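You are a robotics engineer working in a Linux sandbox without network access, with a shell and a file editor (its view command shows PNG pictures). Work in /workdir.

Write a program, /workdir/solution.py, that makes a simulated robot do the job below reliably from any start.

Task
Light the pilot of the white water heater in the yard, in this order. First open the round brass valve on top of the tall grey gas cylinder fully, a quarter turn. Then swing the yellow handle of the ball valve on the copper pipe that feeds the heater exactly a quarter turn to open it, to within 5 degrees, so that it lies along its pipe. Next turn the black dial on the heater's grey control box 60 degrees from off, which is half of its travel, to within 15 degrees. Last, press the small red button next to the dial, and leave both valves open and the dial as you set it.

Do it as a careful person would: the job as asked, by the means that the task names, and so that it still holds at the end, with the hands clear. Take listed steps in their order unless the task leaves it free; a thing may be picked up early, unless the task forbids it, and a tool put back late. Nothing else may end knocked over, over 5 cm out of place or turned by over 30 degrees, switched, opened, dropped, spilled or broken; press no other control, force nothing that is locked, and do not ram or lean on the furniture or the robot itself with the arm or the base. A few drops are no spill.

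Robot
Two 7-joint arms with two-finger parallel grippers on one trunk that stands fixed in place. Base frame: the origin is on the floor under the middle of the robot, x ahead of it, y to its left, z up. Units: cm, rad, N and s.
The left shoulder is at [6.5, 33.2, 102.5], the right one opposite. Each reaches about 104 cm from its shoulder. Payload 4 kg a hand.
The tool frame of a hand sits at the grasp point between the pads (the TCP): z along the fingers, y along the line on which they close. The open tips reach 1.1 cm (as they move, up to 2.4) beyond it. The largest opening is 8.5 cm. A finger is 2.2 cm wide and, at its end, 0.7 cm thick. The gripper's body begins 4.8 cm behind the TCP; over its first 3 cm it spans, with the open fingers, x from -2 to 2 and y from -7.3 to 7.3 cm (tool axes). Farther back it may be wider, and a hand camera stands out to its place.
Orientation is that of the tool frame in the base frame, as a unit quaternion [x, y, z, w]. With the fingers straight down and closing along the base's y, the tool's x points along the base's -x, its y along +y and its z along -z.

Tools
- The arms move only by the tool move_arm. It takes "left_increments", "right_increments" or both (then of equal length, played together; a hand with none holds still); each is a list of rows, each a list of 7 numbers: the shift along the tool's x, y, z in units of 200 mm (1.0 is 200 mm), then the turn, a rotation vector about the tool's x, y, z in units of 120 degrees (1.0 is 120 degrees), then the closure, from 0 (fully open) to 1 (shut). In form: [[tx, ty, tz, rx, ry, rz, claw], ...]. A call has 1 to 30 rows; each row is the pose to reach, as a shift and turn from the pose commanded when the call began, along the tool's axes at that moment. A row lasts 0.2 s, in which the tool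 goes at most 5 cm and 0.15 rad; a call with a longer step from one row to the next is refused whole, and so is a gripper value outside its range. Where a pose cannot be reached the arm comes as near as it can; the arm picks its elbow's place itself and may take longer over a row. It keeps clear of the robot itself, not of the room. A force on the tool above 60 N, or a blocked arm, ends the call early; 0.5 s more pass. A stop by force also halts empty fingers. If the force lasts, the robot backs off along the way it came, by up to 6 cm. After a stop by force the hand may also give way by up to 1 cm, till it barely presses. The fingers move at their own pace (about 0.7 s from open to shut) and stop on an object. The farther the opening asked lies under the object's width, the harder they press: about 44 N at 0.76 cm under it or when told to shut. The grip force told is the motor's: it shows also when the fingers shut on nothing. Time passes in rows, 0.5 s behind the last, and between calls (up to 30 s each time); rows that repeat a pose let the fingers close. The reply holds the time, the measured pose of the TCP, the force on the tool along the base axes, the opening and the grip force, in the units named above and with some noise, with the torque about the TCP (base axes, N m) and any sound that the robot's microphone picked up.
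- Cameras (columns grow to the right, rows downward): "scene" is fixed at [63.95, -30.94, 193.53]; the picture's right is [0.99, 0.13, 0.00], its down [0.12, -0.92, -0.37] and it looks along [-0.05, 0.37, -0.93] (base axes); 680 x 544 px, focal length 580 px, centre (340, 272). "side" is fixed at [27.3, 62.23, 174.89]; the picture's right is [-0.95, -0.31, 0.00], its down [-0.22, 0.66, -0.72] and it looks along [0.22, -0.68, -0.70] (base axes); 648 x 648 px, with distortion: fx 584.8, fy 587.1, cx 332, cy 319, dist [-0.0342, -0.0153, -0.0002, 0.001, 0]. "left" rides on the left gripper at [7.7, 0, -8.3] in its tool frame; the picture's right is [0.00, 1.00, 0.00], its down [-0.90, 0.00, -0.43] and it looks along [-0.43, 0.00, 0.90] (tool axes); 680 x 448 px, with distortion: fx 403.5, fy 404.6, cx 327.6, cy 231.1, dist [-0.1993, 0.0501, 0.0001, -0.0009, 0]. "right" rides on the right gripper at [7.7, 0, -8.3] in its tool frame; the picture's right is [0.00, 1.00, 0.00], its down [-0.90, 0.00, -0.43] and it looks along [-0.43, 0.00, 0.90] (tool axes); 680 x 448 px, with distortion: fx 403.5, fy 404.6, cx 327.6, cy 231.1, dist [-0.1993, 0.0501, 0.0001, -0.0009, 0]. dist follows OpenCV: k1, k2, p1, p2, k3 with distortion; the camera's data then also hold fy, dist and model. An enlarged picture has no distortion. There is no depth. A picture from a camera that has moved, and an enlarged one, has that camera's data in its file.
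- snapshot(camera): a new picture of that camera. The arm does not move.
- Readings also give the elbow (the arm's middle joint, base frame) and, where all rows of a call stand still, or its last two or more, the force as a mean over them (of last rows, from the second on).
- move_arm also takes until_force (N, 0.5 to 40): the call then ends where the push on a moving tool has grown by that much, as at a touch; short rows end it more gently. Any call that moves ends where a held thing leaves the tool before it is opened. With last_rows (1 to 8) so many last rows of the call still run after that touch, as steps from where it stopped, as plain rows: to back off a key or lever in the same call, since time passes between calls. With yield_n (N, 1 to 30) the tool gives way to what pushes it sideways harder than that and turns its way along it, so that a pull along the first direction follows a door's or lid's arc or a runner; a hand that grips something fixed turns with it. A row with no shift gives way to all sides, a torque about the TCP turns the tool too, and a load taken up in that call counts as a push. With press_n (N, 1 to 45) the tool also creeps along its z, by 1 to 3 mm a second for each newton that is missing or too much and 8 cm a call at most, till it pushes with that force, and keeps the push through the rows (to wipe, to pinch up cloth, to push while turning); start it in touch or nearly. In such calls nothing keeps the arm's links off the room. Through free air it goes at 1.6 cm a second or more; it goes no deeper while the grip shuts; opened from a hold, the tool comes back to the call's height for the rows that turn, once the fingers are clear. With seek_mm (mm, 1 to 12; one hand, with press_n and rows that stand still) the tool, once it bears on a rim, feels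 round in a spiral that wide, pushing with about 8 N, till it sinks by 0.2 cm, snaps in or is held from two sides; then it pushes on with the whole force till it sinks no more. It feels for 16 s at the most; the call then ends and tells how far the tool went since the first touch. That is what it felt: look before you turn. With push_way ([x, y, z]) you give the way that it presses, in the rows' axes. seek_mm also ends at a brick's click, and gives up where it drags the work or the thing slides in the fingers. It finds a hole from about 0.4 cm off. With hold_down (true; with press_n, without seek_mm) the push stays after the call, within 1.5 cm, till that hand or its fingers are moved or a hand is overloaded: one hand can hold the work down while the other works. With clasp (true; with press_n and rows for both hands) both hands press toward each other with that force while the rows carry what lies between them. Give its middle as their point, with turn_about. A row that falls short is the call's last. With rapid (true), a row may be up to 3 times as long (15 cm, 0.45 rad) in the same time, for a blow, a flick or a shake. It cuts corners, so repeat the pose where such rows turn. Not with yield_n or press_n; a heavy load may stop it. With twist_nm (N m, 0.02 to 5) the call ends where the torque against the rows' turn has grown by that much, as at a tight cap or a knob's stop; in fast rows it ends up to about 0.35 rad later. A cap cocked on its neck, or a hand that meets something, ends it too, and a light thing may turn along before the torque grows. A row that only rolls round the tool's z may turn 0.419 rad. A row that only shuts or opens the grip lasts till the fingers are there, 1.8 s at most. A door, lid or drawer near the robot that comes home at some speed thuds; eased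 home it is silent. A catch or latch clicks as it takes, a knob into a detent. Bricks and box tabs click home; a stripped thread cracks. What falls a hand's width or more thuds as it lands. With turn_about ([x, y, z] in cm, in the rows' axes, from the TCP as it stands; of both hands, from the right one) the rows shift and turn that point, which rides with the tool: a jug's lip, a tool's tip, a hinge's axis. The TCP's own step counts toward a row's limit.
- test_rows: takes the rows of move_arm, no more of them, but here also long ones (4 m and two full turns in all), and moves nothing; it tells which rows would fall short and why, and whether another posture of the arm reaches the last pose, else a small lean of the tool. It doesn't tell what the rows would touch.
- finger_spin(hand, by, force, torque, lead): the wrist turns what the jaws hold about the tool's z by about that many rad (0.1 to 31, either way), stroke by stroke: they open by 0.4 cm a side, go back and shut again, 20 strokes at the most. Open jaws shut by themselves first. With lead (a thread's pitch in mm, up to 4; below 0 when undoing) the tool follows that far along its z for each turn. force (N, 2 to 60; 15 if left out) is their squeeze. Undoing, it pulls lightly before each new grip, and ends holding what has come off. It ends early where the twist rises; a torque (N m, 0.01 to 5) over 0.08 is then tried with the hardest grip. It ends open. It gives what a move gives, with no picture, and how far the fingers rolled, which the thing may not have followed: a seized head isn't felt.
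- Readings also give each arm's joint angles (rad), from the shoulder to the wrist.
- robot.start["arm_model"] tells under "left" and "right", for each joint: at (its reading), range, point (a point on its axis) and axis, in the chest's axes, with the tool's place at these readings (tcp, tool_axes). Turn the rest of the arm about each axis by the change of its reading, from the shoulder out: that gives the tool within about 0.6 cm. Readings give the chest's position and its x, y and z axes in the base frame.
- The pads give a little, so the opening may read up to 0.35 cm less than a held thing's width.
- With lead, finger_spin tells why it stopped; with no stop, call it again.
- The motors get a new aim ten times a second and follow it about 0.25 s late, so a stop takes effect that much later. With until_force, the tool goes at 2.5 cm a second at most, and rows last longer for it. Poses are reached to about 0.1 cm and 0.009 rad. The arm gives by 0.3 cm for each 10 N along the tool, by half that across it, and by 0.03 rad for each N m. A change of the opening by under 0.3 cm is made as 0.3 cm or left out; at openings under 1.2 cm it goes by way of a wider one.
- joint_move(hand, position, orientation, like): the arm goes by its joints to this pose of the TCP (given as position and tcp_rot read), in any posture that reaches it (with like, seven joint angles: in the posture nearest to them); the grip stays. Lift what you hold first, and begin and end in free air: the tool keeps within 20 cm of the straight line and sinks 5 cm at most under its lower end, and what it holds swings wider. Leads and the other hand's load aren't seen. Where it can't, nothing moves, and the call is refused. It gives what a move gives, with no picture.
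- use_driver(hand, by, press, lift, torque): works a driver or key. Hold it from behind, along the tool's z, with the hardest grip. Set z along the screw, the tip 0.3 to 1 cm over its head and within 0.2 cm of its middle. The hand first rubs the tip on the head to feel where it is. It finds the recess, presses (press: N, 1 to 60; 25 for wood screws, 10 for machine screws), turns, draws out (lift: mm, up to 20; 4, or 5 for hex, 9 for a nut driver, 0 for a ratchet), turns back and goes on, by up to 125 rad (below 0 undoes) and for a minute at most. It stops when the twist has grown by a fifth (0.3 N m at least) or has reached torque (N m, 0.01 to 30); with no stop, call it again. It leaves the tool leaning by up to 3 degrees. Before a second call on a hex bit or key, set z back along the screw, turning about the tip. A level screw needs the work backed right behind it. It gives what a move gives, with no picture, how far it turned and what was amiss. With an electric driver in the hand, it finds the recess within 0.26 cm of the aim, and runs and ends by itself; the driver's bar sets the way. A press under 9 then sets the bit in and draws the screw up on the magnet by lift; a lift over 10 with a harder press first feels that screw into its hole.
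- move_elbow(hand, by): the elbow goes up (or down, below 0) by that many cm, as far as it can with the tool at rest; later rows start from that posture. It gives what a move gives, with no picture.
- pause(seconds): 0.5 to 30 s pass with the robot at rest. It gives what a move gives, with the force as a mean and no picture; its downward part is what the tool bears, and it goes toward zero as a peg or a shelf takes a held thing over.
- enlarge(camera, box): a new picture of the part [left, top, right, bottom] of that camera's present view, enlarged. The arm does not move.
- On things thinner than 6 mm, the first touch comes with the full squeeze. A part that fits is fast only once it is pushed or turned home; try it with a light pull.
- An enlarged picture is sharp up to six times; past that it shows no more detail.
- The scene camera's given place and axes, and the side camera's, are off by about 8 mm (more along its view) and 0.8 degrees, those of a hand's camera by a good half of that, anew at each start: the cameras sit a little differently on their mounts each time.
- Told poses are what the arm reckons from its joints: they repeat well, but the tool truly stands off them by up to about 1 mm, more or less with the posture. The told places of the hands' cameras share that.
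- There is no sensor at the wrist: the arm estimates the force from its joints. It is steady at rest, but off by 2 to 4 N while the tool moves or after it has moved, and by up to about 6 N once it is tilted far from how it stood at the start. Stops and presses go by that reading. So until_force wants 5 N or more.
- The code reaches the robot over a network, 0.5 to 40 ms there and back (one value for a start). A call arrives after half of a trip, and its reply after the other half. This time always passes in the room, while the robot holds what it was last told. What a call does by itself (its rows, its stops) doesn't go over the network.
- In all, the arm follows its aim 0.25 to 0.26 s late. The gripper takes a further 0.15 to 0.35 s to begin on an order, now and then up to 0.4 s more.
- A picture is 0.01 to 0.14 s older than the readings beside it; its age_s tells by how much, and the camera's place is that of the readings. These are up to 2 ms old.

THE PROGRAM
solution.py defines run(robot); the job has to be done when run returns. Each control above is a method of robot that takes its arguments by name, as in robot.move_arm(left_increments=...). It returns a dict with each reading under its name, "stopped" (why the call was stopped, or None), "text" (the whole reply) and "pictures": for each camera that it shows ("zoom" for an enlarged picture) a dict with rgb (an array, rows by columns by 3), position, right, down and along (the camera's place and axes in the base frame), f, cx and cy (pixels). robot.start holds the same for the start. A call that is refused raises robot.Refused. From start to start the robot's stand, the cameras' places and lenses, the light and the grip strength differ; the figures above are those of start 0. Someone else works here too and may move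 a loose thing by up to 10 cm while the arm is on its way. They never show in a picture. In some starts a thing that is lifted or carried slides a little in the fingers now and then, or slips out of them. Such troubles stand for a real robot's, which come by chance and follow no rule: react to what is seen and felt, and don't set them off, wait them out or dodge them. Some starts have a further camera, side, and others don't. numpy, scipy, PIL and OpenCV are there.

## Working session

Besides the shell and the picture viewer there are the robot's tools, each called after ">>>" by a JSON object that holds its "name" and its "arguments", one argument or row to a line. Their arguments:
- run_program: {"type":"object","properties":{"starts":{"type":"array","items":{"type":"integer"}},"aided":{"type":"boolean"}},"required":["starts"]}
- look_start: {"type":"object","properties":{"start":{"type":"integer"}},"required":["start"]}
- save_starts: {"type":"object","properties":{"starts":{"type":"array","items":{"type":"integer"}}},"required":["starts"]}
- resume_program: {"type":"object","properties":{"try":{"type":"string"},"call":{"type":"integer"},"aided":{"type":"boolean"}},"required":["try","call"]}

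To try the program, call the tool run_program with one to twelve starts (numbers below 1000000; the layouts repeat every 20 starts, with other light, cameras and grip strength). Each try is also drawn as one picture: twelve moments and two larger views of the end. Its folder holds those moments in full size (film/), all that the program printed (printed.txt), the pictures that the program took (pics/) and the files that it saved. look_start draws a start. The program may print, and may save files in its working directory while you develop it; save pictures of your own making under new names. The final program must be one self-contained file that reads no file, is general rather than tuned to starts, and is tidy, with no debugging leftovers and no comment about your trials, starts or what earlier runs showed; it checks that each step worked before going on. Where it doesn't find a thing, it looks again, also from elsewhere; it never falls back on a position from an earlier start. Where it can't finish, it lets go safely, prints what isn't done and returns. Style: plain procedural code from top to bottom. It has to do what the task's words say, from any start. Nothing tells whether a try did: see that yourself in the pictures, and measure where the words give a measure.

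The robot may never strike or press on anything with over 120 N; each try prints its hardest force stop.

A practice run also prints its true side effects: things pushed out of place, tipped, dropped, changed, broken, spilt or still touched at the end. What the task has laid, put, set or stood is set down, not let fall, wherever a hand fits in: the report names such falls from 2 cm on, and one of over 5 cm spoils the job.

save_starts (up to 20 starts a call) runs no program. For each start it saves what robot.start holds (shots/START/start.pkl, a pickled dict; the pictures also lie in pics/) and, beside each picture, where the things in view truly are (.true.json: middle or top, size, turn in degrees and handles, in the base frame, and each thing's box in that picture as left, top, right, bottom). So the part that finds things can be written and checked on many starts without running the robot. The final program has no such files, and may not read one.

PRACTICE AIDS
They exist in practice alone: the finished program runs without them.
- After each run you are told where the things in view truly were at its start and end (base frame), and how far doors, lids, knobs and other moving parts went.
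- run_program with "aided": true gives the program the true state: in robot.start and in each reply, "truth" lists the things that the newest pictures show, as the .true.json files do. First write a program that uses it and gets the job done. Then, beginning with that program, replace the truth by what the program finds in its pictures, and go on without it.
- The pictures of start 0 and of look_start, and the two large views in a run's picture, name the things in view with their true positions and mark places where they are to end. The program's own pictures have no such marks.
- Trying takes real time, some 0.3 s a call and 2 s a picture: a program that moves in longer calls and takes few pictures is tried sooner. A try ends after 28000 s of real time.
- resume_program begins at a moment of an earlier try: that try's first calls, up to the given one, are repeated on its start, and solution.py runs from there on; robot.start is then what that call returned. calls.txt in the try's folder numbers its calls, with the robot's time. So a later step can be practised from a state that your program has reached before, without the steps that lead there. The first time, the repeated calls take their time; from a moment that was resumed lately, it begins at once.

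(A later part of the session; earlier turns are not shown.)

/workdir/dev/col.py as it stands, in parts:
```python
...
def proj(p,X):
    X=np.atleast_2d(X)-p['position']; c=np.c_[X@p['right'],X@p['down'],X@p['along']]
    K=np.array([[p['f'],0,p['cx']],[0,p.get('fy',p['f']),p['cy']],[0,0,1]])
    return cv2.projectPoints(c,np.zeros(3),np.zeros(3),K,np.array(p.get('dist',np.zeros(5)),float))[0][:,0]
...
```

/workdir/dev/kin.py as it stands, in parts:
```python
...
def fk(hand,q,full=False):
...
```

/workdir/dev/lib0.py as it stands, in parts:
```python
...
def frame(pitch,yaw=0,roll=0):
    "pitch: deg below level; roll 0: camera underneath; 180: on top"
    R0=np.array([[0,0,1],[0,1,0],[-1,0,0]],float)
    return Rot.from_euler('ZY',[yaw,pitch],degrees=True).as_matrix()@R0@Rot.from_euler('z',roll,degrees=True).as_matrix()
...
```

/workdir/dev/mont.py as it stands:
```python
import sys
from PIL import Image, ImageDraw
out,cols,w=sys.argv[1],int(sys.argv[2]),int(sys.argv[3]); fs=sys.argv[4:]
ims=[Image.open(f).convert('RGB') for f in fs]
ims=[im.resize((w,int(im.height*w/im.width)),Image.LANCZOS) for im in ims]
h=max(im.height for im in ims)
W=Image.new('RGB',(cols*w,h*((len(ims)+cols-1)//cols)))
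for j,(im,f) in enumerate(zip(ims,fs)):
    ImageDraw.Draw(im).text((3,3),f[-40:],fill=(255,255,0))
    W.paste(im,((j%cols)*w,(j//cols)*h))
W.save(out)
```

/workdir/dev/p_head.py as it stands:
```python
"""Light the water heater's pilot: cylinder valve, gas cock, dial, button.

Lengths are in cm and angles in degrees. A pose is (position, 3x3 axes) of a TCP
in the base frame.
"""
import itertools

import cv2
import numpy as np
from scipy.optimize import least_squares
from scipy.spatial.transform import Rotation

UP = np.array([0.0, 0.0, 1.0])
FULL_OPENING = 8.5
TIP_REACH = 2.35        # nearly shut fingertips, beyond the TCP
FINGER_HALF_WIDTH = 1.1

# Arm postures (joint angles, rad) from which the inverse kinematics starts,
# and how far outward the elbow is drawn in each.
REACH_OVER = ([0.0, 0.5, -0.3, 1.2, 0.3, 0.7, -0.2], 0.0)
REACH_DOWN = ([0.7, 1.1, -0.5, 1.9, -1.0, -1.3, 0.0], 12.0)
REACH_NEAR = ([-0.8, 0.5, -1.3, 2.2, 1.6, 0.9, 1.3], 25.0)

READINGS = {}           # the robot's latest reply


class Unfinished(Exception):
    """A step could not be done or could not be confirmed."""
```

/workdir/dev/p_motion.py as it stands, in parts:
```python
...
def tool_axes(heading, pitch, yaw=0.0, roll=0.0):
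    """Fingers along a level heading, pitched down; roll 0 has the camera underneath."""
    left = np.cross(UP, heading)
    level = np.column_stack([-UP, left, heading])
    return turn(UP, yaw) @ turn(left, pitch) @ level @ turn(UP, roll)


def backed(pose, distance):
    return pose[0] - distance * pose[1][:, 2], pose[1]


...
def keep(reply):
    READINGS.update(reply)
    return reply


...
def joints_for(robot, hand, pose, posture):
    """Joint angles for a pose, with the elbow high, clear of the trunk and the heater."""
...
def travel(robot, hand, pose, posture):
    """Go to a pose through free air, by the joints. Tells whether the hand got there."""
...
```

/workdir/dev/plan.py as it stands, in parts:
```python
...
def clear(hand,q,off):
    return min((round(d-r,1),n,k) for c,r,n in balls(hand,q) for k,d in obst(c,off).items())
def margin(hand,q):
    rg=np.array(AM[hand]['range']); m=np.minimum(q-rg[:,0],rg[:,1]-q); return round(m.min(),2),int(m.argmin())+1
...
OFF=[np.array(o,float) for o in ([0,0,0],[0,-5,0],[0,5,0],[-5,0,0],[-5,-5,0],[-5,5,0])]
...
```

```bash
cd /workdir; d=$(ls -d runs/* | tail -1); cat $d/printed.txt | tr -d ' ' | cut -c1-230 | grep -v '^True\|^set_opening/[wl]'; python3 dev/mont.py /tmp/m.png 5 400 $(ls $d/pics/*.png | grep -v 000_)
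```

```text
travel/lookl8.2[43.01,27.54,104.22]F[0.7,0.1,-0.5]T[0.14,0.0,0.06]op8.53q[-0.84,0.69,-2.04,2.16,1.23,1.49,1.35][0.0,-0.0,-0.0,-0.0]
travel/lookr14.5[60.13,-25.05,122.1]F[-1.7,-2.3,0.8]T[0.37,-0.14,0.21]op8.53q[-1.01,0.32,-1.64,1.62,0.95,0.9,-0.88][0.0,-0.0,-0.0,-0.0]
travel/lookr17.9[70.09,-21.75,114.42]F[-4.3,-2.3,3.4]T[0.5,0.05,0.37]op8.53q[0.01,0.52,-0.76,1.35,1.24,1.18,-0.5][0.0,-0.0,-0.0,-0.0]
travel/lookr24.6[70.08,-28.18,114.43]F[-5.5,-1.8,-0.3]T[0.3,-0.47,-0.26]op8.53q[-0.02,0.3,0.15,1.53,-0.8,0.68,0.1][0.0,-0.0,-0.0,-0.0]
travel/lookr29.0[70.84,-24.99,115.91]F[-3.1,-2.7,1.8]T[0.41,-0.12,0.04]op8.53q[-0.09,0.4,-0.42,1.24,0.4,0.91,-0.39][0.0,-0.0,-0.0,-0.0]
travel/_run_coder32.3[73.11,-23.21,112.6]F[-4.6,-0.6,2.4]T[0.22,-0.15,0.01]op8.53q[0.11,0.54,-0.48,1.23,0.98,1.07,-1.25][0.0,-0.0,-0.0,-0.0]
move/reach_inr35.4[77.03,-25.01,108.27]F[-3.5,-1.5,3.2]T[0.33,0.17,0.31]op8.53q[0.09,0.63,-0.44,1.2,1.02,0.99,-1.25][0.0,-0.0,-0.0,-0.0]
set_opening/take_holdr37.2[77.03,-25.08,108.26]F[-1.5,-3.1,2.2]T[0.47,0.02,0.42]op6.32q[0.09,0.63,-0.44,1.2,1.02,0.99,-1.25][0.2,-0.0,-0.0,-0.0]
take_holdr38.1[77.03,-25.08,108.26]F[-2.5,-2.3,2.2]T[0.53,0.01,0.43]op6.32q[0.09,0.63,-0.44,1.2,1.02,0.98,-1.25][0.2,-0.0,-0.0,-0.0]
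twist_heldr45.0[77.03,-25.06,108.27]F[-2.3,-3.5,0.9]T[0.42,-0.12,-0.4]op6.32q[-0.6,0.82,-1.18,1.27,0.71,0.72,0.05][54.8,-0.0,-0.0,-0.0]
[-2.68221844e-02-5.74773602e-023.37563153e-05]54.65038828549206None
set_openingr46.8[77.03,-25.03,108.26]F[-3.7,-1.1,1.5]T[0.26,-0.18,-0.23]op8.53q[-0.6,0.82,-1.18,1.26,0.7,0.73,0.06][55.2,-0.0,-0.0,-0.0]
move/reach_inr49.5[76.92,-25.01,108.3]F[-2.6,-2.1,1.7]T[0.41,-0.08,0.23]op8.53q[0.11,0.63,-0.41,1.2,1.0,0.98,-1.25][55.2,-0.0,-0.0,-0.0]
set_opening/take_holdr51.4[76.9,-25.01,108.28]F[-2.4,-1.7,2.0]T[0.44,-0.19,0.04]op6.29q[0.11,0.63,-0.41,1.2,1.0,0.98,-1.25][55.3,-0.0,-0.0,-0.0]
take_holdr52.4[76.9,-25.01,108.28]F[-2.5,-1.9,2.0]T[0.45,0.03,0.28]op6.29q[0.11,0.63,-0.41,1.2,1.0,0.98,-1.25][55.3,-0.0,-0.0,-0.0]
twist_heldr57.1[76.97,-25.09,108.27]F[-4.2,-1.2,1.7]T[0.42,-0.11,0.08]op6.32q[-0.38,0.62,-0.83,1.37,0.8,0.61,-0.49]stoppedinrow22(righthand):thetorquegrewbytheamountasked;thecommandedposeisnowthemeasuredone[88.7,-0.0,-0.0,-0.0]
[-3.64016055e-03-7.72763308e-03-8.19690595e-06]34.96281948302046stoppedinrow22(righthand):thetorquegrewbytheamountasked;thecommandedposeisnowthemeasuredone
set_openingr59.0[76.86,-25.13,108.27]F[-3.8,-1.5,2.8]T[0.33,-0.16,0.0]op8.53q[-0.38,0.62,-0.83,1.37,0.8,0.61,-0.49][88.7,-0.0,-0.0,-0.0]
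move/withdrawr63.1[62.95,-27.49,122.5]F[-0.7,-1.7,0.3]T[0.32,-0.01,0.01]op8.53q[-0.88,0.26,-1.22,1.44,0.39,0.83,-0.21][88.7,-0.0,-0.0,-0.0]
travel/lookr70.3[38.4,4.48,88.37]F[-1.3,-1.4,0.8]T[0.33,-0.05,-0.04]op8.53q[0.71,0.71,-0.79,1.98,-1.69,-1.17,0.76][88.7,-0.0,-0.0,-0.0]
travel/lookr72.4[44.82,7.8,75.42]F[-3.7,-2.9,3.6]T[0.54,0.33,0.4]op8.53q[1.0,1.25,-0.52,1.54,-1.55,-1.52,0.95][88.7,-0.0,-0.0,-0.0]
travel/lookr78.8[45.68,2.33,77.08]F[-3.0,-1.1,2.4]T[0.25,-0.07,-0.16]op8.53q[0.62,1.04,-0.6,2.21,-0.88,-1.25,-1.0][88.7,-0.0,-0.0,-0.0]
travel/lookr82.6[44.11,4.52,75.12]F[-4.0,-3.0,2.2]T[0.29,0.01,0.13]op8.53q[0.92,1.22,-0.51,1.98,-1.17,-1.51,0.02][88.7,-0.0,-0.0,-0.0]
travel/_run_coder87.5[46.51,2.02,73.4]F[-3.9,-0.2,2.1]T[0.12,0.17,-0.14]op8.53q[0.84,1.31,-0.52,1.99,-1.05,-1.63,-1.41][88.7,-0.0,-0.0,-0.0]
set_openingr89.5[46.51,2.02,73.4]F[-3.9,-0.2,2.1]T[0.12,0.17,-0.15]op4.52q[0.84,1.31,-0.52,1.99,-1.05,-1.63,-1.41][88.7,-0.0,-0.0,-0.0]
move/reach_inr93.0[52.92,1.99,70.33]F[-5.6,-1.7,2.9]T[0.36,0.09,0.12]op4.52q[0.75,1.36,-0.43,1.87,-0.92,-1.51,-1.35][88.7,-0.0,-0.0,-0.0]
set_opening/take_holdr94.9[52.95,1.95,70.44]F[-4.0,-1.7,2.8]T[0.34,0.16,0.08]op1.36q[0.75,1.35,-0.43,1.87,-0.93,-1.5,-1.35][88.7,0.0,-0.0,-0.0]
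take_holdr96.6[52.95,1.95,70.44]F[-4.3,-0.8,0.4]T[0.31,0.0,0.11]op1.36q[0.75,1.35,-0.44,1.87,-0.93,-1.5,-1.35][88.7,0.1,-0.0,-0.0]
[4.72974326e-028.55208857e-051.01940896e-01]
set_openingr99.1[52.96,1.99,70.52]F[-4.3,-1.1,3.0]T[0.45,0.11,0.08]op1.73q[0.75,1.35,-0.44,1.87,-0.93,-1.5,-1.34][88.7,0.2,-0.0,-0.0]
_run_coder103.7[52.99,6.8,76.46]F[-5.1,-6.1,2.2]T[0.37,0.23,0.26]op1.77q[0.96,1.15,-0.23,1.82,-1.14,-1.24,0.09][88.7,77.5,-0.0,-0.0]
_run_coder107.9[53.03,8.03,76.55]F[-6.8,-5.7,1.0]T[0.42,-0.04,0.26]op1.77q[1.01,1.15,-0.18,1.77,-1.2,-1.19,0.43]stoppedinrow18(righthand):theforceonthetoolchangedbyasmuchaswasasked;thecommandedposenowliesontherow'sline,asfaralonga
move/withdrawr111.0[46.58,8.06,79.53]F[-2.5,-2.2,2.0]T[0.24,0.07,0.23]op4.56q[1.12,1.07,-0.23,1.88,-1.3,-1.26,0.4][88.7,90.0,-0.0,-0.0]
set_openingr112.9[46.59,8.07,79.53]F[-2.9,-1.6,2.1]T[0.23,0.05,0.15]op8.53q[1.12,1.07,-0.23,1.88,-1.3,-1.26,0.4][88.7,90.0,-0.0,-0.0]
travel/lookr114.4[44.09,7.94,78.69]F[-3.1,-1.3,3.4]T[0.29,0.36,0.1]op8.53q[0.94,1.14,-0.54,1.9,-1.24,-1.48,0.15][88.7,90.0,-0.0,-0.0]
travel/lookr116.4[45.4,11.07,79.76]F[-3.2,-1.9,2.5]T[0.45,0.16,0.25]op8.53q[0.97,1.16,-0.59,1.44,-1.62,-1.51,-0.27][88.7,90.0,-0.0,-0.0]
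travel/_run_coder119.9[35.8,-10.51,91.45]F[-3.1,-0.3,1.1]T[0.14,-0.09,-0.05]op8.53q[0.29,0.51,-1.14,2.4,-1.67,-1.14,0.65][88.7,90.0,-0.0,-0.0]
travel/lookl123.6[47.7,29.45,99.16]F[-1.9,-0.5,1.4]T[-0.08,-0.2,-0.09]op8.53q[-0.58,0.62,-1.57,2.17,1.38,1.39,0.33][88.7,90.0,-0.0,-0.0]
travel/lookl129.2[47.26,33.79,99.31]F[0.5,-0.4,0.3]T[0.08,-0.05,0.13]op8.53q[-1.58,0.19,-1.47,2.27,2.83,-0.25,1.5][88.7,90.0,-0.0,-0.0]
travel/lookl133.9[46.65,31.85,98.92]F[0.6,0.0,1.1]T[-0.04,0.04,-0.01]op8.53q[-1.08,0.72,-1.87,2.39,1.58,1.12,1.42][88.7,90.0,-0.0,-0.0]
travel/_run_codel135.3[46.84,34.58,99.41]F[-0.9,-1.6,0.8]T[0.14,-0.21,0.13]op8.53q[-1.29,0.75,-1.91,2.42,1.66,0.96,1.58][88.7,90.0,-0.0,-0.0]
set_openingl137.2[46.84,34.52,99.42]F[0.1,-1.9,0.9]T[0.19,-0.11,0.07]op3.43q[-1.29,0.75,-1.91,2.42,1.66,0.96,1.58][88.7,90.0,-0.0,-0.0]
move/reach_inl139.8[50.37,34.48,95.88]F[-1.1,0.8,1.2]T[-0.05,-0.12,0.05]op3.43q[-1.11,0.82,-1.68,2.41,1.87,0.99,1.46][88.7,90.0,-0.0,-0.0]
set_opening/take_holdl141.7[50.37,34.48,95.88]F[-1.1,0.4,1.0]T[-0.01,-0.07,-0.05]op0.99q[-1.11,0.82,-1.68,2.41,1.87,0.99,1.46][88.7,90.0,0.0,-0.0]
take_holdl142.7[50.37,34.48,95.88]F[-1.3,0.4,1.2]T[-0.02,0.11,0.0]op0.99q[-1.11,0.82,-1.68,2.41,1.87,0.99,1.46][88.7,90.0,0.0,-0.0]
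[-0.0.0.]
twist_heldl149.2[50.34,33.7,95.43]F[0.3,0.5,2.7]T[-0.21,0.49,0.26]op0.99q[0.09,0.81,-0.84,2.36,1.72,1.76,1.42][88.7,90.0,59.8,-0.0]
(np.float64(59.96407509096755),None)
move/withdrawl152.1[46.8,30.68,97.15]F[1.1,0.8,0.1]T[0.0,0.09,0.07]op3.37q[0.24,0.73,-0.84,2.37,1.54,1.75,1.38][88.7,90.0,59.9,-0.0]
set_openingl154.5[46.79,30.68,97.15]F[1.1,1.2,0.0]T[-0.02,0.06,0.02]op8.53q[0.24,0.73,-0.84,2.37,1.54,1.75,1.38][88.7,90.0,59.9,-0.0]
travel/lookl158.3[47.64,29.45,99.18]F[-0.5,-0.2,-1.2]T[-0.01,0.06,-0.11]op8.53q[-0.57,0.62,-1.56,2.17,1.38,1.4,0.32][88.7,90.0,59.9,-0.0]
travel/lookl162.3[46.62,31.82,98.93]F[0.3,-0.5,1.4]T[-0.09,0.18,0.1]op8.53q[-1.07,0.72,-1.87,2.39,1.58,1.12,1.42][88.7,90.0,59.9,-0.0]
set_openingl164.7[46.63,31.8,98.96]F[-0.1,0.1,0.7]T[-0.13,0.02,0.1]op0.0q[-1.07,0.72,-1.87,2.39,1.58,1.12,1.43][88.7,90.0,59.9,-0.0]
travel/_run_codel169.0[47.46,27.59,90.98]F[-0.9,-0.2,0.4]T[-0.1,0.02,0.0]op0.0q[0.34,0.95,-0.78,2.29,1.58,1.81,1.25][88.7,90.0,59.9,-0.0]
movel170.0[49.52,29.47,89.96]F[-1.0,-1.1,1.3]T[-0.09,0.0,-0.03]op0.0q[0.32,0.94,-0.67,2.29,1.66,1.73,1.26][88.7,90.0,59.9,-0.0]
movel175.3[50.92,29.42,90.0]F[-4.4,0.0,1.1]T[-0.05,0.09,-0.13]op0.0q[0.3,0.93,-0.66,2.26,1.69,1.71,1.32]stoppedinrow24(lefthand):theforceonthetoolchangedbyasmuchaswasasked;thecommandedposenowliesontherow'sline,asfaralongasthetoolg
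['stopped','text','time','chestposition','chestaxes','heard','truth','pictures']click
_run_code/_run_module_as_mainl178.8[50.92,29.42,90.0]F[-4.3,0.1,1.1]T[-0.06,0.1,-0.12]op0.0q[0.3,0.93,-0.66,2.26,1.69,1.71,1.32][88.7,90.0,59.9,0.37]
movel180.0[47.48,27.52,91.01]F[1.1,0.2,1.1]T[-0.09,0.19,0.0]op0.0q[0.39,0.91,-0.7,2.29,1.57,1.74,1.25][88.7,90.0,59.9,-0.0]
set_openingl182.3[47.5,27.55,90.99]F[1.1,0.2,1.0]T[-0.08,0.16,0.01]op8.53q[0.39,0.91,-0.7,2.29,1.57,1.74,1.25][88.7,90.0,59.9,-0.0]
False
travel/lookl186.5[43.05,27.59,104.25]F[0.0,0.9,-1.5]T[-0.02,-0.25,-0.07]op8.53q[-0.84,0.7,-2.04,2.16,1.23,1.5,1.36][88.7,90.0,59.9,-0.0]
```

View /tmp/m.png

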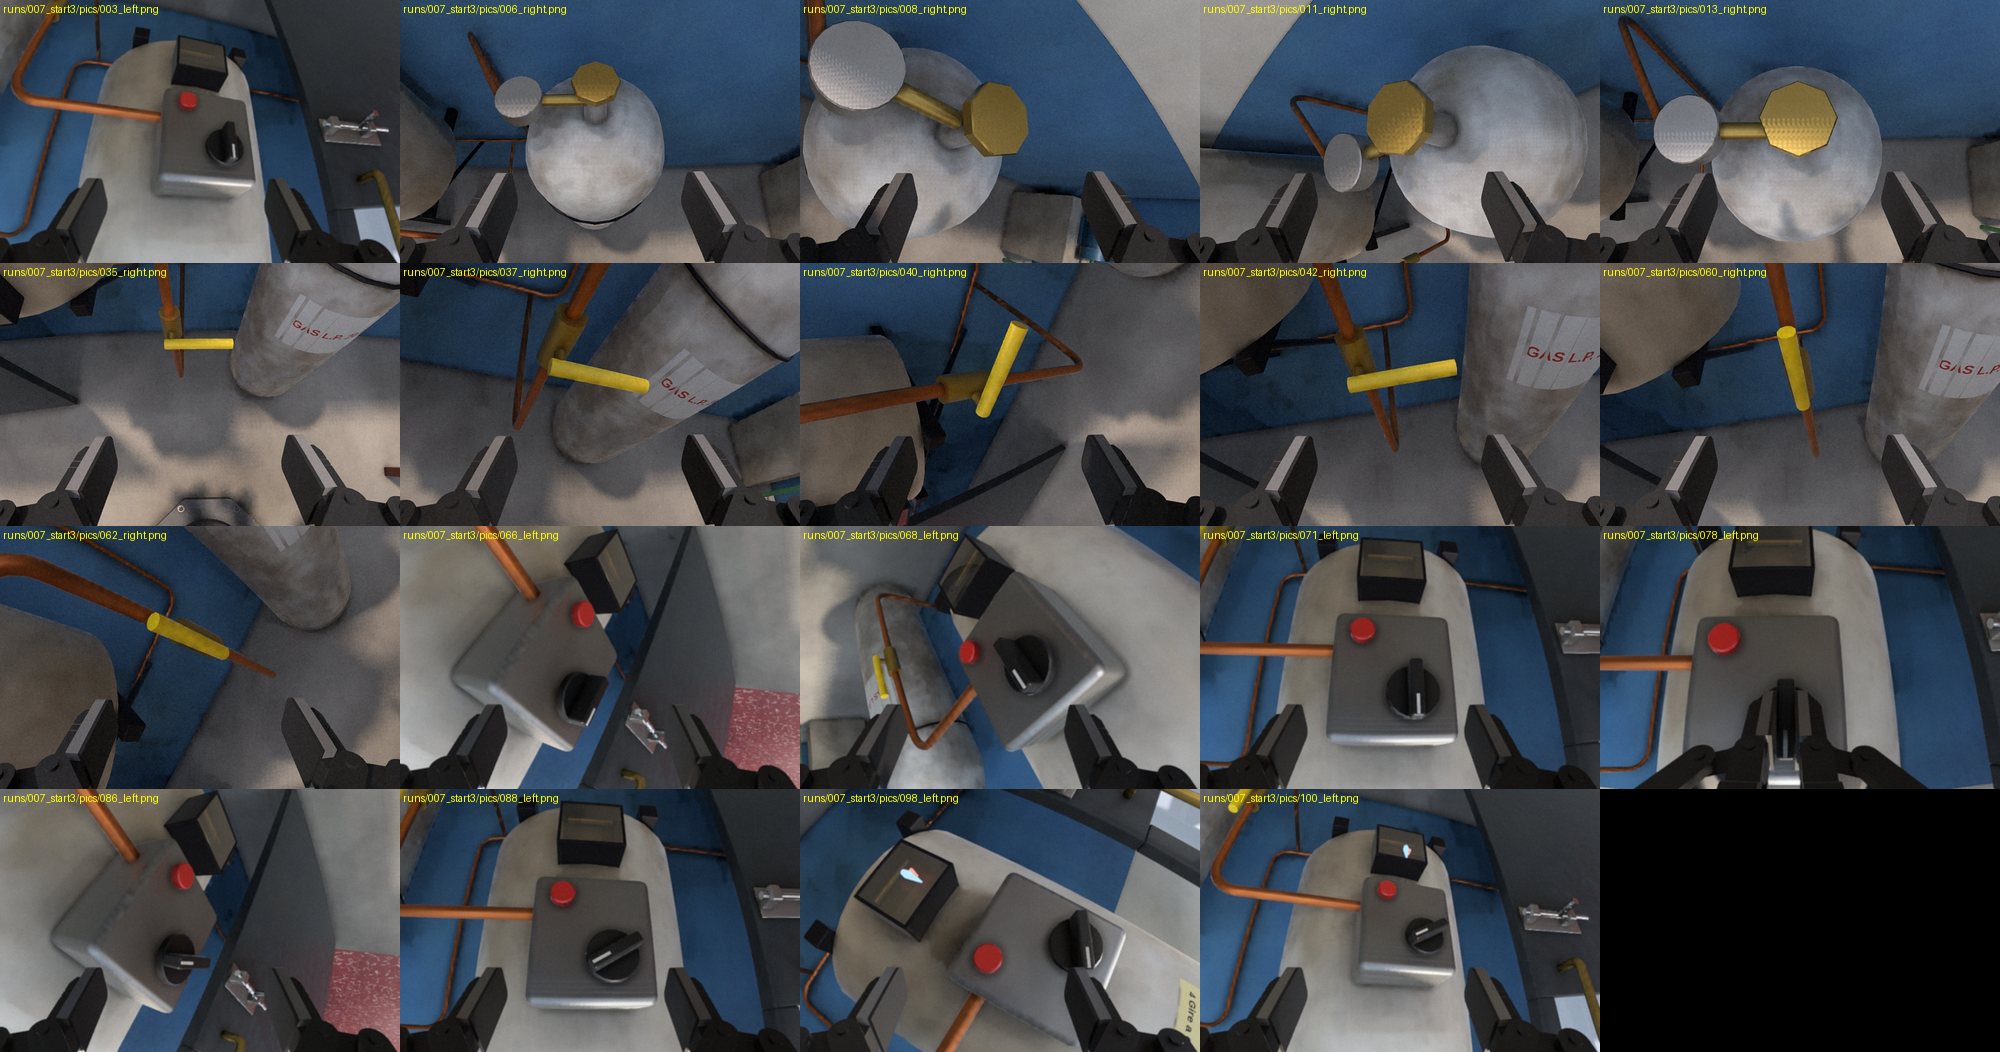

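```bash
cd /workdir/dev; cat > cov.py <<'E'
import numpy as np
from lib0 import frame
CAMP=np.array([7.7,0,-8.3]); CAMR=np.array([[0,1,0],[-.9,0,-.43],[-.43,0,.9]]).T
def sk(v): return np.array([[0,-v[2],v[1]],[v[2],0,-v[0]],[-v[1],v[0],0]])
def cov(views,pts,nrm=None):
    n=len(pts); N=3*n+6+6*len(views); rows=[]; ob=[]
    for k,(d,*a) in enumerate(views):
        R=frame(*a); p=-d*R[:,2]; A=R@CAMR; c=p+R@CAMP
        if nrm is not None: ob.append(int(np.degrees(np.arccos(-c@nrm/np.linalg.norm(c)))))
        for j,X in enumerate(pts):
            x=A.T@(X-c); J=403/x[2]*np.array([[1,0,-x[0]/x[2]],[0,1,-x[1]/x[2]]])/0.7
            r=np.zeros((2,N)); r[:,3*j:3*j+3]=J@A.T; H=np.c_[J,J@sk(x)]
            r[:,3*n:3*n+6]=H; r[:,3*n+6+6*k:3*n+12+6*k]=H; rows.append(r)
    pr=np.r_[[1e-3]*3*n,1/np.array([.3,.3,.5,.006,.006,.006]),np.tile(1/np.array([.03]*3+[.001]*3),len(views))]
    J=np.vstack(rows); C=np.linalg.inv(J.T@J+np.diag(pr**2))
    print(views,'std mm',(10*np.sqrt(np.diag(C)[:3])).round(1),ob)
P=[np.array([0,2.1,2.7]),np.array([0,-2.1,-2.7])]; X=np.array([1,0,0])
for v in [[(9,50,30,-40),(9,52,-15,45),(9,48,5,0)],[(9,50,25,35),(9,52,5,-45),(9,48,5,0)],[(9,50,25,45),(9,52,0,-45),(9,70,10,0),(9,46,5,0)],
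  [(9,50,25,55),(9,52,-5,-55),(18,55,15,0),(7,48,5,0)],[(8,40,35,50),(8,52,-5,-55),(8,70,10,0),(18,55,15,0),(7,48,5,0)],[(8,35,35,60),(8,55,-10,-60),(8,70,10,10),(18,55,15,0),(7,48,5,0)]]: cov(v,P,X)
for v in [[(22,40,0,180),(10,40,-25,125),(10,40,25,235),(10,52,0,180)],[(22,40,0,180),(9,40,-35,180),(9,40,35,180),(9,50,0,100),(9,50,0,260)],[(22,40,0,180),(9,40,-30,220),(9,40,30,140),(9,55,0,180)],[(22,40,0,180),(9,40,-30,130),(9,40,30,230),(9,30,0,180),(9,58,0,180)],[(22,40,0,180),(9,40,-35,160),(9,40,35,200),(9,50,0,100),(9,50,0,260)]]: cov(v,[np.zeros(3)])
for v in [[(24,50,0,180),(11,30,-20,150),(11,40,15,260),(11,28,0,190)],[(24,50,0,180),(10,30,-25,160),(10,35,15,290),(10,25,0,230)]]: cov(v,[np.array([0,4.,0]),np.array([0,-4.,0])])
E
python3 cov.py
```

```text
[(9, 50, 30, -40), (9, 52, -15, 45), (9, 48, 5, 0)] std mm [2.2 1.  3.6] [54, 46, 24]
[(9, 50, 25, 35), (9, 52, 5, -45), (9, 48, 5, 0)] std mm [2.3 1.1 1.8] [30, 40, 24]
[(9, 50, 25, 45), (9, 52, 0, -45), (9, 70, 10, 0), (9, 46, 5, 0)] std mm [1.2 0.8 1.1] [31, 37, 46, 22]
[(9, 50, 25, 55), (9, 52, -5, -55), (18, 55, 15, 0), (7, 48, 5, 0)] std mm [2.1 0.7 1.9] [33, 39, 41, 21]
[(8, 40, 35, 50), (8, 52, -5, -55), (8, 70, 10, 0), (18, 55, 15, 0), (7, 48, 5, 0)] std mm [1.1 0.6 0.9] [25, 38, 45, 41, 21]
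[(8, 35, 35, 60), (8, 55, -10, -60), (8, 70, 10, 10), (18, 55, 15, 0), (7, 48, 5, 0)] std mm [1.  0.5 0.8] [23, 41, 45, 41, 21]
[(22, 40, 0, 180), (10, 40, -25, 125), (10, 40, 25, 235), (10, 52, 0, 180)] std mm [2.7 0.8 1.1] []
[(22, 40, 0, 180), (9, 40, -35, 180), (9, 40, 35, 180), (9, 50, 0, 100), (9, 50, 0, 260)] std mm [0.5 0.3 0.7] []
[(22, 40, 0, 180), (9, 40, -30, 220), (9, 40, 30, 140), (9, 55, 0, 180)] std mm [0.8 0.4 1.3] []
[(22, 40, 0, 180), (9, 40, -30, 130), (9, 40, 30, 230), (9, 30, 0, 180), (9, 58, 0, 180)] std mm [2.  1.1 0.6] []
[(22, 40, 0, 180), (9, 40, -35, 160), (9, 40, 35, 200), (9, 50, 0, 100), (9, 50, 0, 260)] std mm [0.5 0.3 0.6] []
[(24, 50, 0, 180), (11, 30, -20, 150), (11, 40, 15, 260), (11, 28, 0, 190)] std mm [1.8 0.9 0.9] []
[(24, 50, 0, 180), (10, 30, -25, 160), (10, 35, 15, 290), (10, 25, 0, 230)] std mm [1.5 0.8 0.7] []
```

```bash
cd /workdir/dev; cat > plan3.py <<'E'
import plan,types,pickle,sys
from plan import *
exec(open('p_head.py').read()+open('p_motion.py').read())
robot=types.SimpleNamespace(start=S)
_b=plan.balls
def balls(hand,q):
    P,T=fk(hand,q); return _b(hand,q)+[(P+T@[0,s*4.7,0],1.3,'tip') for s in (-1,1)]
plan.balls=balls
X=np.array([1.,0,0])
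def seq(hand,items,q0s=None):
    prev=[None]*6
    for tag,target,d,post,R in items:
        out=[];cl=[];pc=[];qs=[]
        for k,off in enumerate(OFF):
            q=joints_for(robot,hand,backed((target+off,R),d),post)
            if q is None: out.append(None); prev[k]=None; continue
            out.append(margin(hand,q)); cl.append(clear(hand,q,off)); qs.append(q)
            if prev[k] is not None: pc.append(min(clear(hand,prev[k]+(q-prev[k])*t,off) for t in np.linspace(0,1,9)[1:-1]))
            prev[k]=q
        qs=np.array(qs)
        print(tag,'marg',[o and float(o[0]) for o in out],'clear',*min(cl),'| path',*(min(pc) if pc else ()),'q',qs[0],'spread %.1f'%np.ptp(qs,axis=0).max())
def L(target,post,d,*a): return (str((d,)+a),target,d,post,tool_axes(X,*a))
if __name__=='__main__':
    W=np.array([82,-25,108.]);M=np.array([58,32.3,92.2]);C=np.array([58.8,4.5,70]);B=np.array([58,30.2,89.5]);D=np.array([57.8,34.5,95])
    seq('right',[L(W,REACH_OVER,*v) for v in [(22,40,0,180),(10,42,30,180),(10,50,0,255),(10,50,0,105),(10,42,-30,180),(6,45,-25,180)]]+[L(W,REACH_OVER,20,45,15,180)]+
       [L(C,REACH_DOWN,*v) for v in [(24,50,0,180),(11,30,-20,160),(11,28,0,200),(11,38,10,270)]]+[L(C+[0,-2.5,0],REACH_DOWN,8,25,0,270)])
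    R=tool_axes(X,45)
    seq('left',[L(B,REACH_NEAR,18,55,15,0)]+[L(M,REACH_NEAR,*v) for v in [(9,68,10,0),(9,54,0,-50),(9,42,35,45),(9,50,10,0)]]+[('pre',D-2.35*R[:,2]+1.1*R[:,0],5,REACH_NEAR,R)])
E
python3 plan3.py
```

```text
(22, 40, 0, 180) marg [1.03, 1.01, 1.07, 0.91, 0.88, 0.94] clear 18.6 upper stand | path q [-0.65  0.27 -1.14  1.5   0.77  0.79 -0.71] spread 1.1
(10, 42, 30, 180) marg [1.17, 1.05, 1.23, 1.09, 1.05, 1.08] clear 7.9 tip wheel | path 5.9 tip wheel q [-0.04  0.47  0.18  1.25 -0.79  0.87  1.05] spread 0.5
(10, 50, 0, 255) marg [1.09, 1.11, 1.04, 1.21, 1.2, 1.13] clear 7.5 tip wheel | path 5.6 tip wheel q [ 0.    0.48 -0.28  1.12  0.34  0.88 -1.64] spread 0.5
(10, 50, 0, 105) marg [1.08, 1.11, 1.04, 1.19, 1.2, 1.12] clear 7.5 tip wheel | path 7.6 tip wheel q [-0.03  0.49 -0.34  1.12  0.38  0.89  0.95] spread 0.5
(10, 42, -30, 180) marg [0.81, 0.91, 0.72, 0.78, 0.88, 0.69] clear 6.1 tip reg | path 5.4 tip reg q [ 0.2   0.64 -0.49  1.03  1.09  1.23 -1.3 ] spread 0.4
(6, 45, -25, 180) marg [0.96, 1.06, 0.87, 0.96, 1.07, 0.86] clear 3.9 tip reg | path 4.0 tip reg q [ 0.16  0.65 -0.39  1.03  0.93  1.08 -1.13] spread 0.4
(20, 45, 15, 180) marg [1.2, 1.12, 1.23, 1.08, 1.07, 1.09] clear 17.5 tip wheel | path 3.9 tip wheel q [-0.15  0.24 -0.15  1.31 -0.21  0.84  0.36] spread 1.2
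(24, 50, 0, 180) marg [0.61, 0.46, 0.77, 0.55, 0.4, 0.71] clear 14.0 fore pole | path 3.6 tip pipe q [ 0.59  0.76 -0.83  1.92 -1.63 -1.17  0.87] spread 0.4
(11, 30, -20, 160) marg [0.52, 0.52, 0.52, 0.48, 0.49, 0.48] clear 7.2 tip lever | path 7.5 tip lever q [ 0.9   1.27 -0.56  1.48 -1.46 -1.52  0.86] spread 0.4
(11, 28, 0, 200) marg [0.53, 0.46, 0.57, 0.47, 0.4, 0.52] clear 7.0 tip lever | path 6.0 tip lever q [ 0.78  1.24 -0.56  1.92 -1.06 -1.52 -0.03] spread 0.4
(11, 38, 10, 270) marg [0.46, 0.33, 0.61, 0.38, 0.24, 0.53] clear 5.7 tip lever | path 4.9 tip lever q [ 0.57  1.08 -0.61  2.07 -0.92 -1.25 -1.1 ] spread 0.4
(8, 25, 0, 270) marg [0.46, 0.39, 0.51, 0.39, 0.31, 0.45] clear 6.0 tip lever | path 5.3 tip lever q [ 0.71  1.32 -0.54  1.93 -0.94 -1.59 -1.3 ] spread 0.4
(18, 55, 15, 0) marg [0.47, 0.53, 0.39, 0.37, 0.43, 0.29] clear 10.7 tip dial | path q [-0.81  0.69 -1.87  2.06  1.29  1.41  1.46] spread 3.2
(9, 68, 10, 0) marg [0.74, 0.76, 0.74, 0.6, 0.63, 0.6] clear 2.6 tip box | path 3.3 tip dial q [-0.82  0.68 -1.5   1.79  1.05  1.17  2.03] spread 0.4
(9, 54, 0, -50) marg [0.4, 0.42, 0.41, 0.28, 0.29, 0.29] clear 2.7 tip box | path 1.6 tip box q [-1.06  0.68 -1.66  2.13  1.39  0.91  1.  ] spread 0.5
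(9, 42, 35, 45) marg [0.43, 0.5, 0.36, 0.31, 0.4, 0.23] clear 4.1 tip dial | path 2.4 tip box q [-0.31  0.69 -1.31  2.1   1.53  1.5   1.63] spread 0.4
(9, 50, 10, 0) marg [0.34, 0.37, 0.32, 0.21, 0.25, 0.2] clear 4.1 tip dial | path 3.3 tip dial q [-0.9   0.69 -1.65  2.2   1.55  1.09  1.46] spread 0.5
pre marg [0.22, 0.23, 0.24, 0.1, 0.11, 0.13] clear 4.4 tip dial | path 3.7 tip dial q [-1.2   0.68 -1.69  2.31  1.71  0.82  1.61] spread 1.1
```

```bash
cd /workdir/dev; cat > a2.py <<'E'
def run(robot):
    import pickle
    keep(robot.start); T={t['name']:t for t in robot.start['truth']}
    rng=np.random.default_rng(int(robot.start['left_position'][0]*100)); n=lambda: rng.normal(0,0.5,3)
    W=np.array(T['gas cylinder valve']['centre']); X=np.array([1.,0,0])
    D=np.array(T['water heater dial']['handles'][0]); B=np.array(T['pilot button']['handles'][0])
    C=np.array(T['water heater gas cock']['centre']); pics={}
    def look(tag,hand,target,d,posture,*a):
        ok=travel(robot,hand,backed((target,tool_axes(X,*a)),d),posture); pics.setdefault(tag,[]).append(robot.snapshot(camera=hand)['pictures'][hand])
        if not ok: print('NOT REACHED',tag,a)
    look('panel','left',B+n(),18,REACH_NEAR,55,15,0)
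    w=W+n()
    for v in [(22,40,0,180),(11,42,30,180),(11,50,0,255),(11,50,0,105),(11,42,-30,180)]: look('wheel','right',w,v[0],REACH_OVER,*v[1:])
    travel(robot,'right',(np.array([42.,-20,112]),tool_axes(X,50,10,180)),REACH_OVER)
    c=C+n()
    for v in [(24,50,0,180),(12,30,-20,160),(12,28,0,200),(12,38,10,270)]: look('lever','right',c,v[0],REACH_DOWN,*v[1:])
    m=(B+D)/2+n()
    for v in [(12,68,10,0),(12,54,5,-50),(11,42,35,45),(11,50,10,0)]: look('panel','left',m,v[0],REACH_NEAR,*v[1:])
    pickle.dump(dict(pics=pics,start=robot.start['pictures'],W=W,D=D,B=B,C=C),open('data.pkl','wb'))
E
cat p_head.py p_motion.py a2.py > ../solution.py
```

```text
(no output)
```

>>> {"name": "run_program", "arguments": {
  "starts": [0,1,2,4,7,9],
  "aided": true
}}

```text
start 0: the program ran to its end; ended at 89 s after 29 calls; force stops 0; side effects: none; picture: runs/008_start0/film.png
truly, at the start (base frame, cm): gas cylinder valve middle [82.0, -25.0, 108.0], turned to 0.0 degrees (shut 0.0, open 90.0); water heater gas cock middle [58.9, 4.5, 70.0], turned to -0.0 degrees (shut 0.0, open 90.0); water heater dial middle [58.0, 34.5, 95.0], turned to -0.0 degrees (shut 0.0, open 120.0); pilot button middle [58.4, 30.2, 89.5], slid to -0.0 (shut 0.0, open 0.4)
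truly, at the end (base frame, cm): gas cylinder valve middle [82.0, -25.0, 108.0], turned to 0.0 degrees (shut 0.0, open 90.0); water heater gas cock middle [58.9, 4.5, 70.0], turned to -0.0 degrees (shut 0.0, open 90.0); water heater dial middle [58.0, 34.5, 95.0], turned to -0.0 degrees (shut 0.0, open 120.0); pilot button middle [58.4, 30.2, 89.5], slid to -0.0 (shut 0.0, open 0.4); yard door bolt middle [61.7, 65.0, 85.0], slid to 0.0 (shut 3.5, open 0.0)
truly, parts that move: gas cylinder valve turns from 0 (shut) to 90 (open) degrees: 0 at the start, 0 to 0 on the way, 0 at the end; water heater gas cock turns from 0 (shut) to 90 (open) degrees: -0 at the start, -0 to -0 on the way, -0 at the end; water heater dial turns from 0 (shut) to 120 (open) degrees: -0 at the start, -0 to -0 on the way, -0 at the end; pilot button slides from 0 (shut) to 4 (open) mm: -0 at the start, -0 to -0 on the way, -0 at the end; yard door bolt slides from 35 (shut) to 0 (open) mm: 0 at the start, 0 to 0 on the way, 0 at the end

start 1: the program ran to its end; ended at 81 s after 29 calls; force stops 0; side effects: none; picture: runs/008_start1/film.png
truly, at the start (base frame, cm): gas cylinder valve middle [82.0, -30.0, 108.0], turned to 0.0 degrees (shut 0.0, open 90.0); water heater gas cock middle [58.9, -0.5, 70.0], turned to -0.0 degrees (shut 0.0, open 90.0); water heater dial middle [58.0, 29.5, 95.0], turned to -0.0 degrees (shut 0.0, open 120.0); pilot button middle [58.4, 25.2, 89.5], slid to -0.0 (shut 0.0, open 0.4)
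truly, at the end (base frame, cm): gas cylinder valve middle [82.0, -30.0, 108.0], turned to 0.0 degrees (shut 0.0, open 90.0); water heater gas cock middle [58.9, -0.5, 70.0], turned to -0.0 degrees (shut 0.0, open 90.0); water heater dial middle [58.0, 29.5, 95.0], turned to -0.0 degrees (shut 0.0, open 120.0); pilot button middle [58.4, 25.2, 89.5], slid to -0.0 (shut 0.0, open 0.4); yard door bolt middle [61.7, 60.0, 85.0], slid to 0.0 (shut 3.5, open 0.0)
truly, parts that move: gas cylinder valve turns from 0 (shut) to 90 (open) degrees: 0 at the start, 0 to 0 on the way, 0 at the end; water heater gas cock turns from 0 (shut) to 90 (open) degrees: -0 at the start, -0 to -0 on the way, -0 at the end; water heater dial turns from 0 (shut) to 120 (open) degrees: -0 at the start, -0 to -0 on the way, -0 at the end; pilot button slides from 0 (shut) to 4 (open) mm: -0 at the start, -0 to -0 on the way, -0 at the end; yard door bolt slides from 35 (shut) to 0 (open) mm: 0 at the start, 0 to 0 on the way, 0 at the end

start 2: the program ran to its end; ended at 83 s after 29 calls; force stops 0; side effects: none; picture: runs/008_start2/film.png
truly, at the start (base frame, cm): gas cylinder valve middle [82.0, -20.0, 108.0], turned to 0.0 degrees (shut 0.0, open 90.0); water heater gas cock middle [58.9, 9.5, 70.0], turned to -0.0 degrees (shut 0.0, open 90.0); water heater dial middle [58.0, 39.5, 95.0], turned to -0.0 degrees (shut 0.0, open 120.0); pilot button middle [58.4, 35.2, 89.5], slid to -0.0 (shut 0.0, open 0.4)
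truly, at the end (base frame, cm): gas cylinder valve middle [82.0, -20.0, 108.0], turned to 0.0 degrees (shut 0.0, open 90.0); water heater gas cock middle [58.9, 9.5, 70.0], turned to -0.0 degrees (shut 0.0, open 90.0); water heater dial middle [58.0, 39.5, 95.0], turned to -0.0 degrees (shut 0.0, open 120.0); pilot button middle [58.4, 35.2, 89.5], slid to -0.0 (shut 0.0, open 0.4); yard door bolt middle [61.7, 70.0, 85.0], slid to 0.0 (shut 3.5, open 0.0)
truly, parts that move: gas cylinder valve turns from 0 (shut) to 90 (open) degrees: 0 at the start, 0 to 0 on the way, 0 at the end; water heater gas cock turns from 0 (shut) to 90 (open) degrees: -0 at the start, -0 to -0 on the way, -0 at the end; water heater dial turns from 0 (shut) to 120 (open) degrees: -0 at the start, -0 to -0 on the way, -0 at the end; pilot button slides from 0 (shut) to 4 (open) mm: -0 at the start, -0 to -0 on the way, -0 at the end; yard door bolt slides from 35 (shut) to 0 (open) mm: 0 at the start, 0 to 0 on the way, 0 at the end

start 4: the program ran to its end; ended at 78 s after 29 calls; force stops 0; side effects: none; picture: runs/008_start4/film.png
truly, at the start (base frame, cm): gas cylinder valve middle [82.0, -25.0, 108.0], turned to 0.0 degrees (shut 0.0, open 90.0); water heater gas cock middle [58.9, 4.5, 70.0], turned to -0.0 degrees (shut 0.0, open 90.0); water heater dial middle [58.0, 34.5, 95.0], turned to -0.0 degrees (shut 0.0, open 120.0); pilot button middle [58.4, 30.2, 89.5], slid to -0.0 (shut 0.0, open 0.4)
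truly, at the end (base frame, cm): gas cylinder valve middle [82.0, -25.0, 108.0], turned to 0.0 degrees (shut 0.0, open 90.0); water heater gas cock middle [58.9, 4.5, 70.0], turned to -0.0 degrees (shut 0.0, open 90.0); water heater dial middle [58.0, 34.5, 95.0], turned to -0.0 degrees (shut 0.0, open 120.0); pilot button middle [58.4, 30.2, 89.5], slid to -0.0 (shut 0.0, open 0.4); yard door bolt middle [61.7, 65.0, 85.0], slid to 0.0 (shut 3.5, open 0.0)
truly, parts that move: gas cylinder valve turns from 0 (shut) to 90 (open) degrees: 0 at the start, 0 to 0 on the way, 0 at the end; water heater gas cock turns from 0 (shut) to 90 (open) degrees: -0 at the start, -0 to -0 on the way, -0 at the end; water heater dial turns from 0 (shut) to 120 (open) degrees: -0 at the start, -0 to -0 on the way, -0 at the end; pilot button slides from 0 (shut) to 4 (open) mm: -0 at the start, -0 to -0 on the way, -0 at the end; yard door bolt slides from 35 (shut) to 0 (open) mm: 0 at the start, 0 to 0 on the way, 0 at the end

start 7: the program ran to its end; ended at 81 s after 29 calls; force stops 0; side effects: none; picture: runs/008_start7/film.png
truly, at the start (base frame, cm): gas cylinder valve middle [77.0, -25.0, 108.0], turned to 0.0 degrees (shut 0.0, open 90.0); water heater gas cock middle [53.9, 4.5, 70.0], turned to -0.0 degrees (shut 0.0, open 90.0); water heater dial middle [53.0, 34.5, 95.0], turned to -0.0 degrees (shut 0.0, open 120.0); pilot button middle [53.4, 30.2, 89.5], slid to -0.0 (shut 0.0, open 0.4)
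truly, at the end (base frame, cm): gas cylinder valve middle [77.0, -25.0, 108.0], turned to 0.0 degrees (shut 0.0, open 90.0); water heater gas cock middle [53.9, 4.5, 70.0], turned to -0.0 degrees (shut 0.0, open 90.0); water heater dial middle [53.0, 34.5, 95.0], turned to -0.0 degrees (shut 0.0, open 120.0); pilot button middle [53.4, 30.2, 89.5], slid to -0.0 (shut 0.0, open 0.4); yard door bolt middle [56.7, 65.0, 85.0], slid to 0.0 (shut 3.5, open 0.0)
truly, parts that move: gas cylinder valve turns from 0 (shut) to 90 (open) degrees: 0 at the start, 0 to 0 on the way, 0 at the end; water heater gas cock turns from 0 (shut) to 90 (open) degrees: -0 at the start, -0 to -0 on the way, -0 at the end; water heater dial turns from 0 (shut) to 120 (open) degrees: -0 at the start, -0 to -0 on the way, -0 at the end; pilot button slides from 0 (shut) to 4 (open) mm: -0 at the start, -0 to -0 on the way, -0 at the end; yard door bolt slides from 35 (shut) to 0 (open) mm: 0 at the start, 0 to 0 on the way, 0 at the end

start 9: the program ran to its end; ended at 80 s after 29 calls; force stops 0; side effects: none; picture: runs/008_start9/film.png
truly, at the start (base frame, cm): gas cylinder valve middle [82.0, -30.0, 108.0], turned to 0.0 degrees (shut 0.0, open 90.0); water heater gas cock middle [58.9, -0.5, 70.0], turned to -0.0 degrees (shut 0.0, open 90.0); water heater dial middle [58.0, 29.5, 95.0], turned to -0.0 degrees (shut 0.0, open 120.0); pilot button middle [58.4, 25.2, 89.5], slid to -0.0 (shut 0.0, open 0.4)
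truly, at the end (base frame, cm): gas cylinder valve middle [82.0, -30.0, 108.0], turned to 0.0 degrees (shut 0.0, open 90.0); water heater gas cock middle [58.9, -0.5, 70.0], turned to -0.0 degrees (shut 0.0, open 90.0); water heater dial middle [58.0, 29.5, 95.0], turned to -0.0 degrees (shut 0.0, open 120.0); pilot button middle [58.4, 25.2, 89.5], slid to -0.0 (shut 0.0, open 0.4); yard door bolt middle [61.7, 60.0, 85.0], slid to 0.0 (shut 3.5, open 0.0)
truly, parts that move: gas cylinder valve turns from 0 (shut) to 90 (open) degrees: 0 at the start, 0 to 0 on the way, 0 at the end; water heater gas cock turns from 0 (shut) to 90 (open) degrees: -0 at the start, -0 to -0 on the way, -0 at the end; water heater dial turns from 0 (shut) to 120 (open) degrees: -0 at the start, -0 to -0 on the way, -0 at the end; pilot button slides from 0 (shut) to 4 (open) mm: -0 at the start, -0 to -0 on the way, -0 at the end; yard door bolt slides from 35 (shut) to 0 (open) mm: 0 at the start, 0 to 0 on the way, 0 at the end
```

```bash
cd /workdir/dev; cat > viz.py <<'E'
import pickle,glob,numpy as np,cv2
from col import proj,wb
from PIL import Image
rows=[]
for f in sorted(glob.glob('../runs/008*/data.pkl'))[1:4]:
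    d=pickle.load(open(f,'rb')); row=[]
    for tag,X,r,idx in (('panel',d['D']+[.7,0,0],4,range(5)),('lever',d['C']+[0,2,0],5,(1,2,3))):
        for k in idx:
            p=d['pics'][tag][k]; u,v=proj(p,X)[0]; s=int(r*403/np.linalg.norm(X-p['position']))
            im=Image.fromarray(p['rgb']).crop((int(u)-s,int(v)-s,int(u)+s,int(v)+s)).resize((240,240),Image.BICUBIC); row.append(np.array(im))
    rows.append(np.hstack(row))
Image.fromarray(np.vstack(rows)).save('/tmp/m.png')
E
python3 viz.py; cat ../runs/008*/printed.txt
```

```text
(no output)
```

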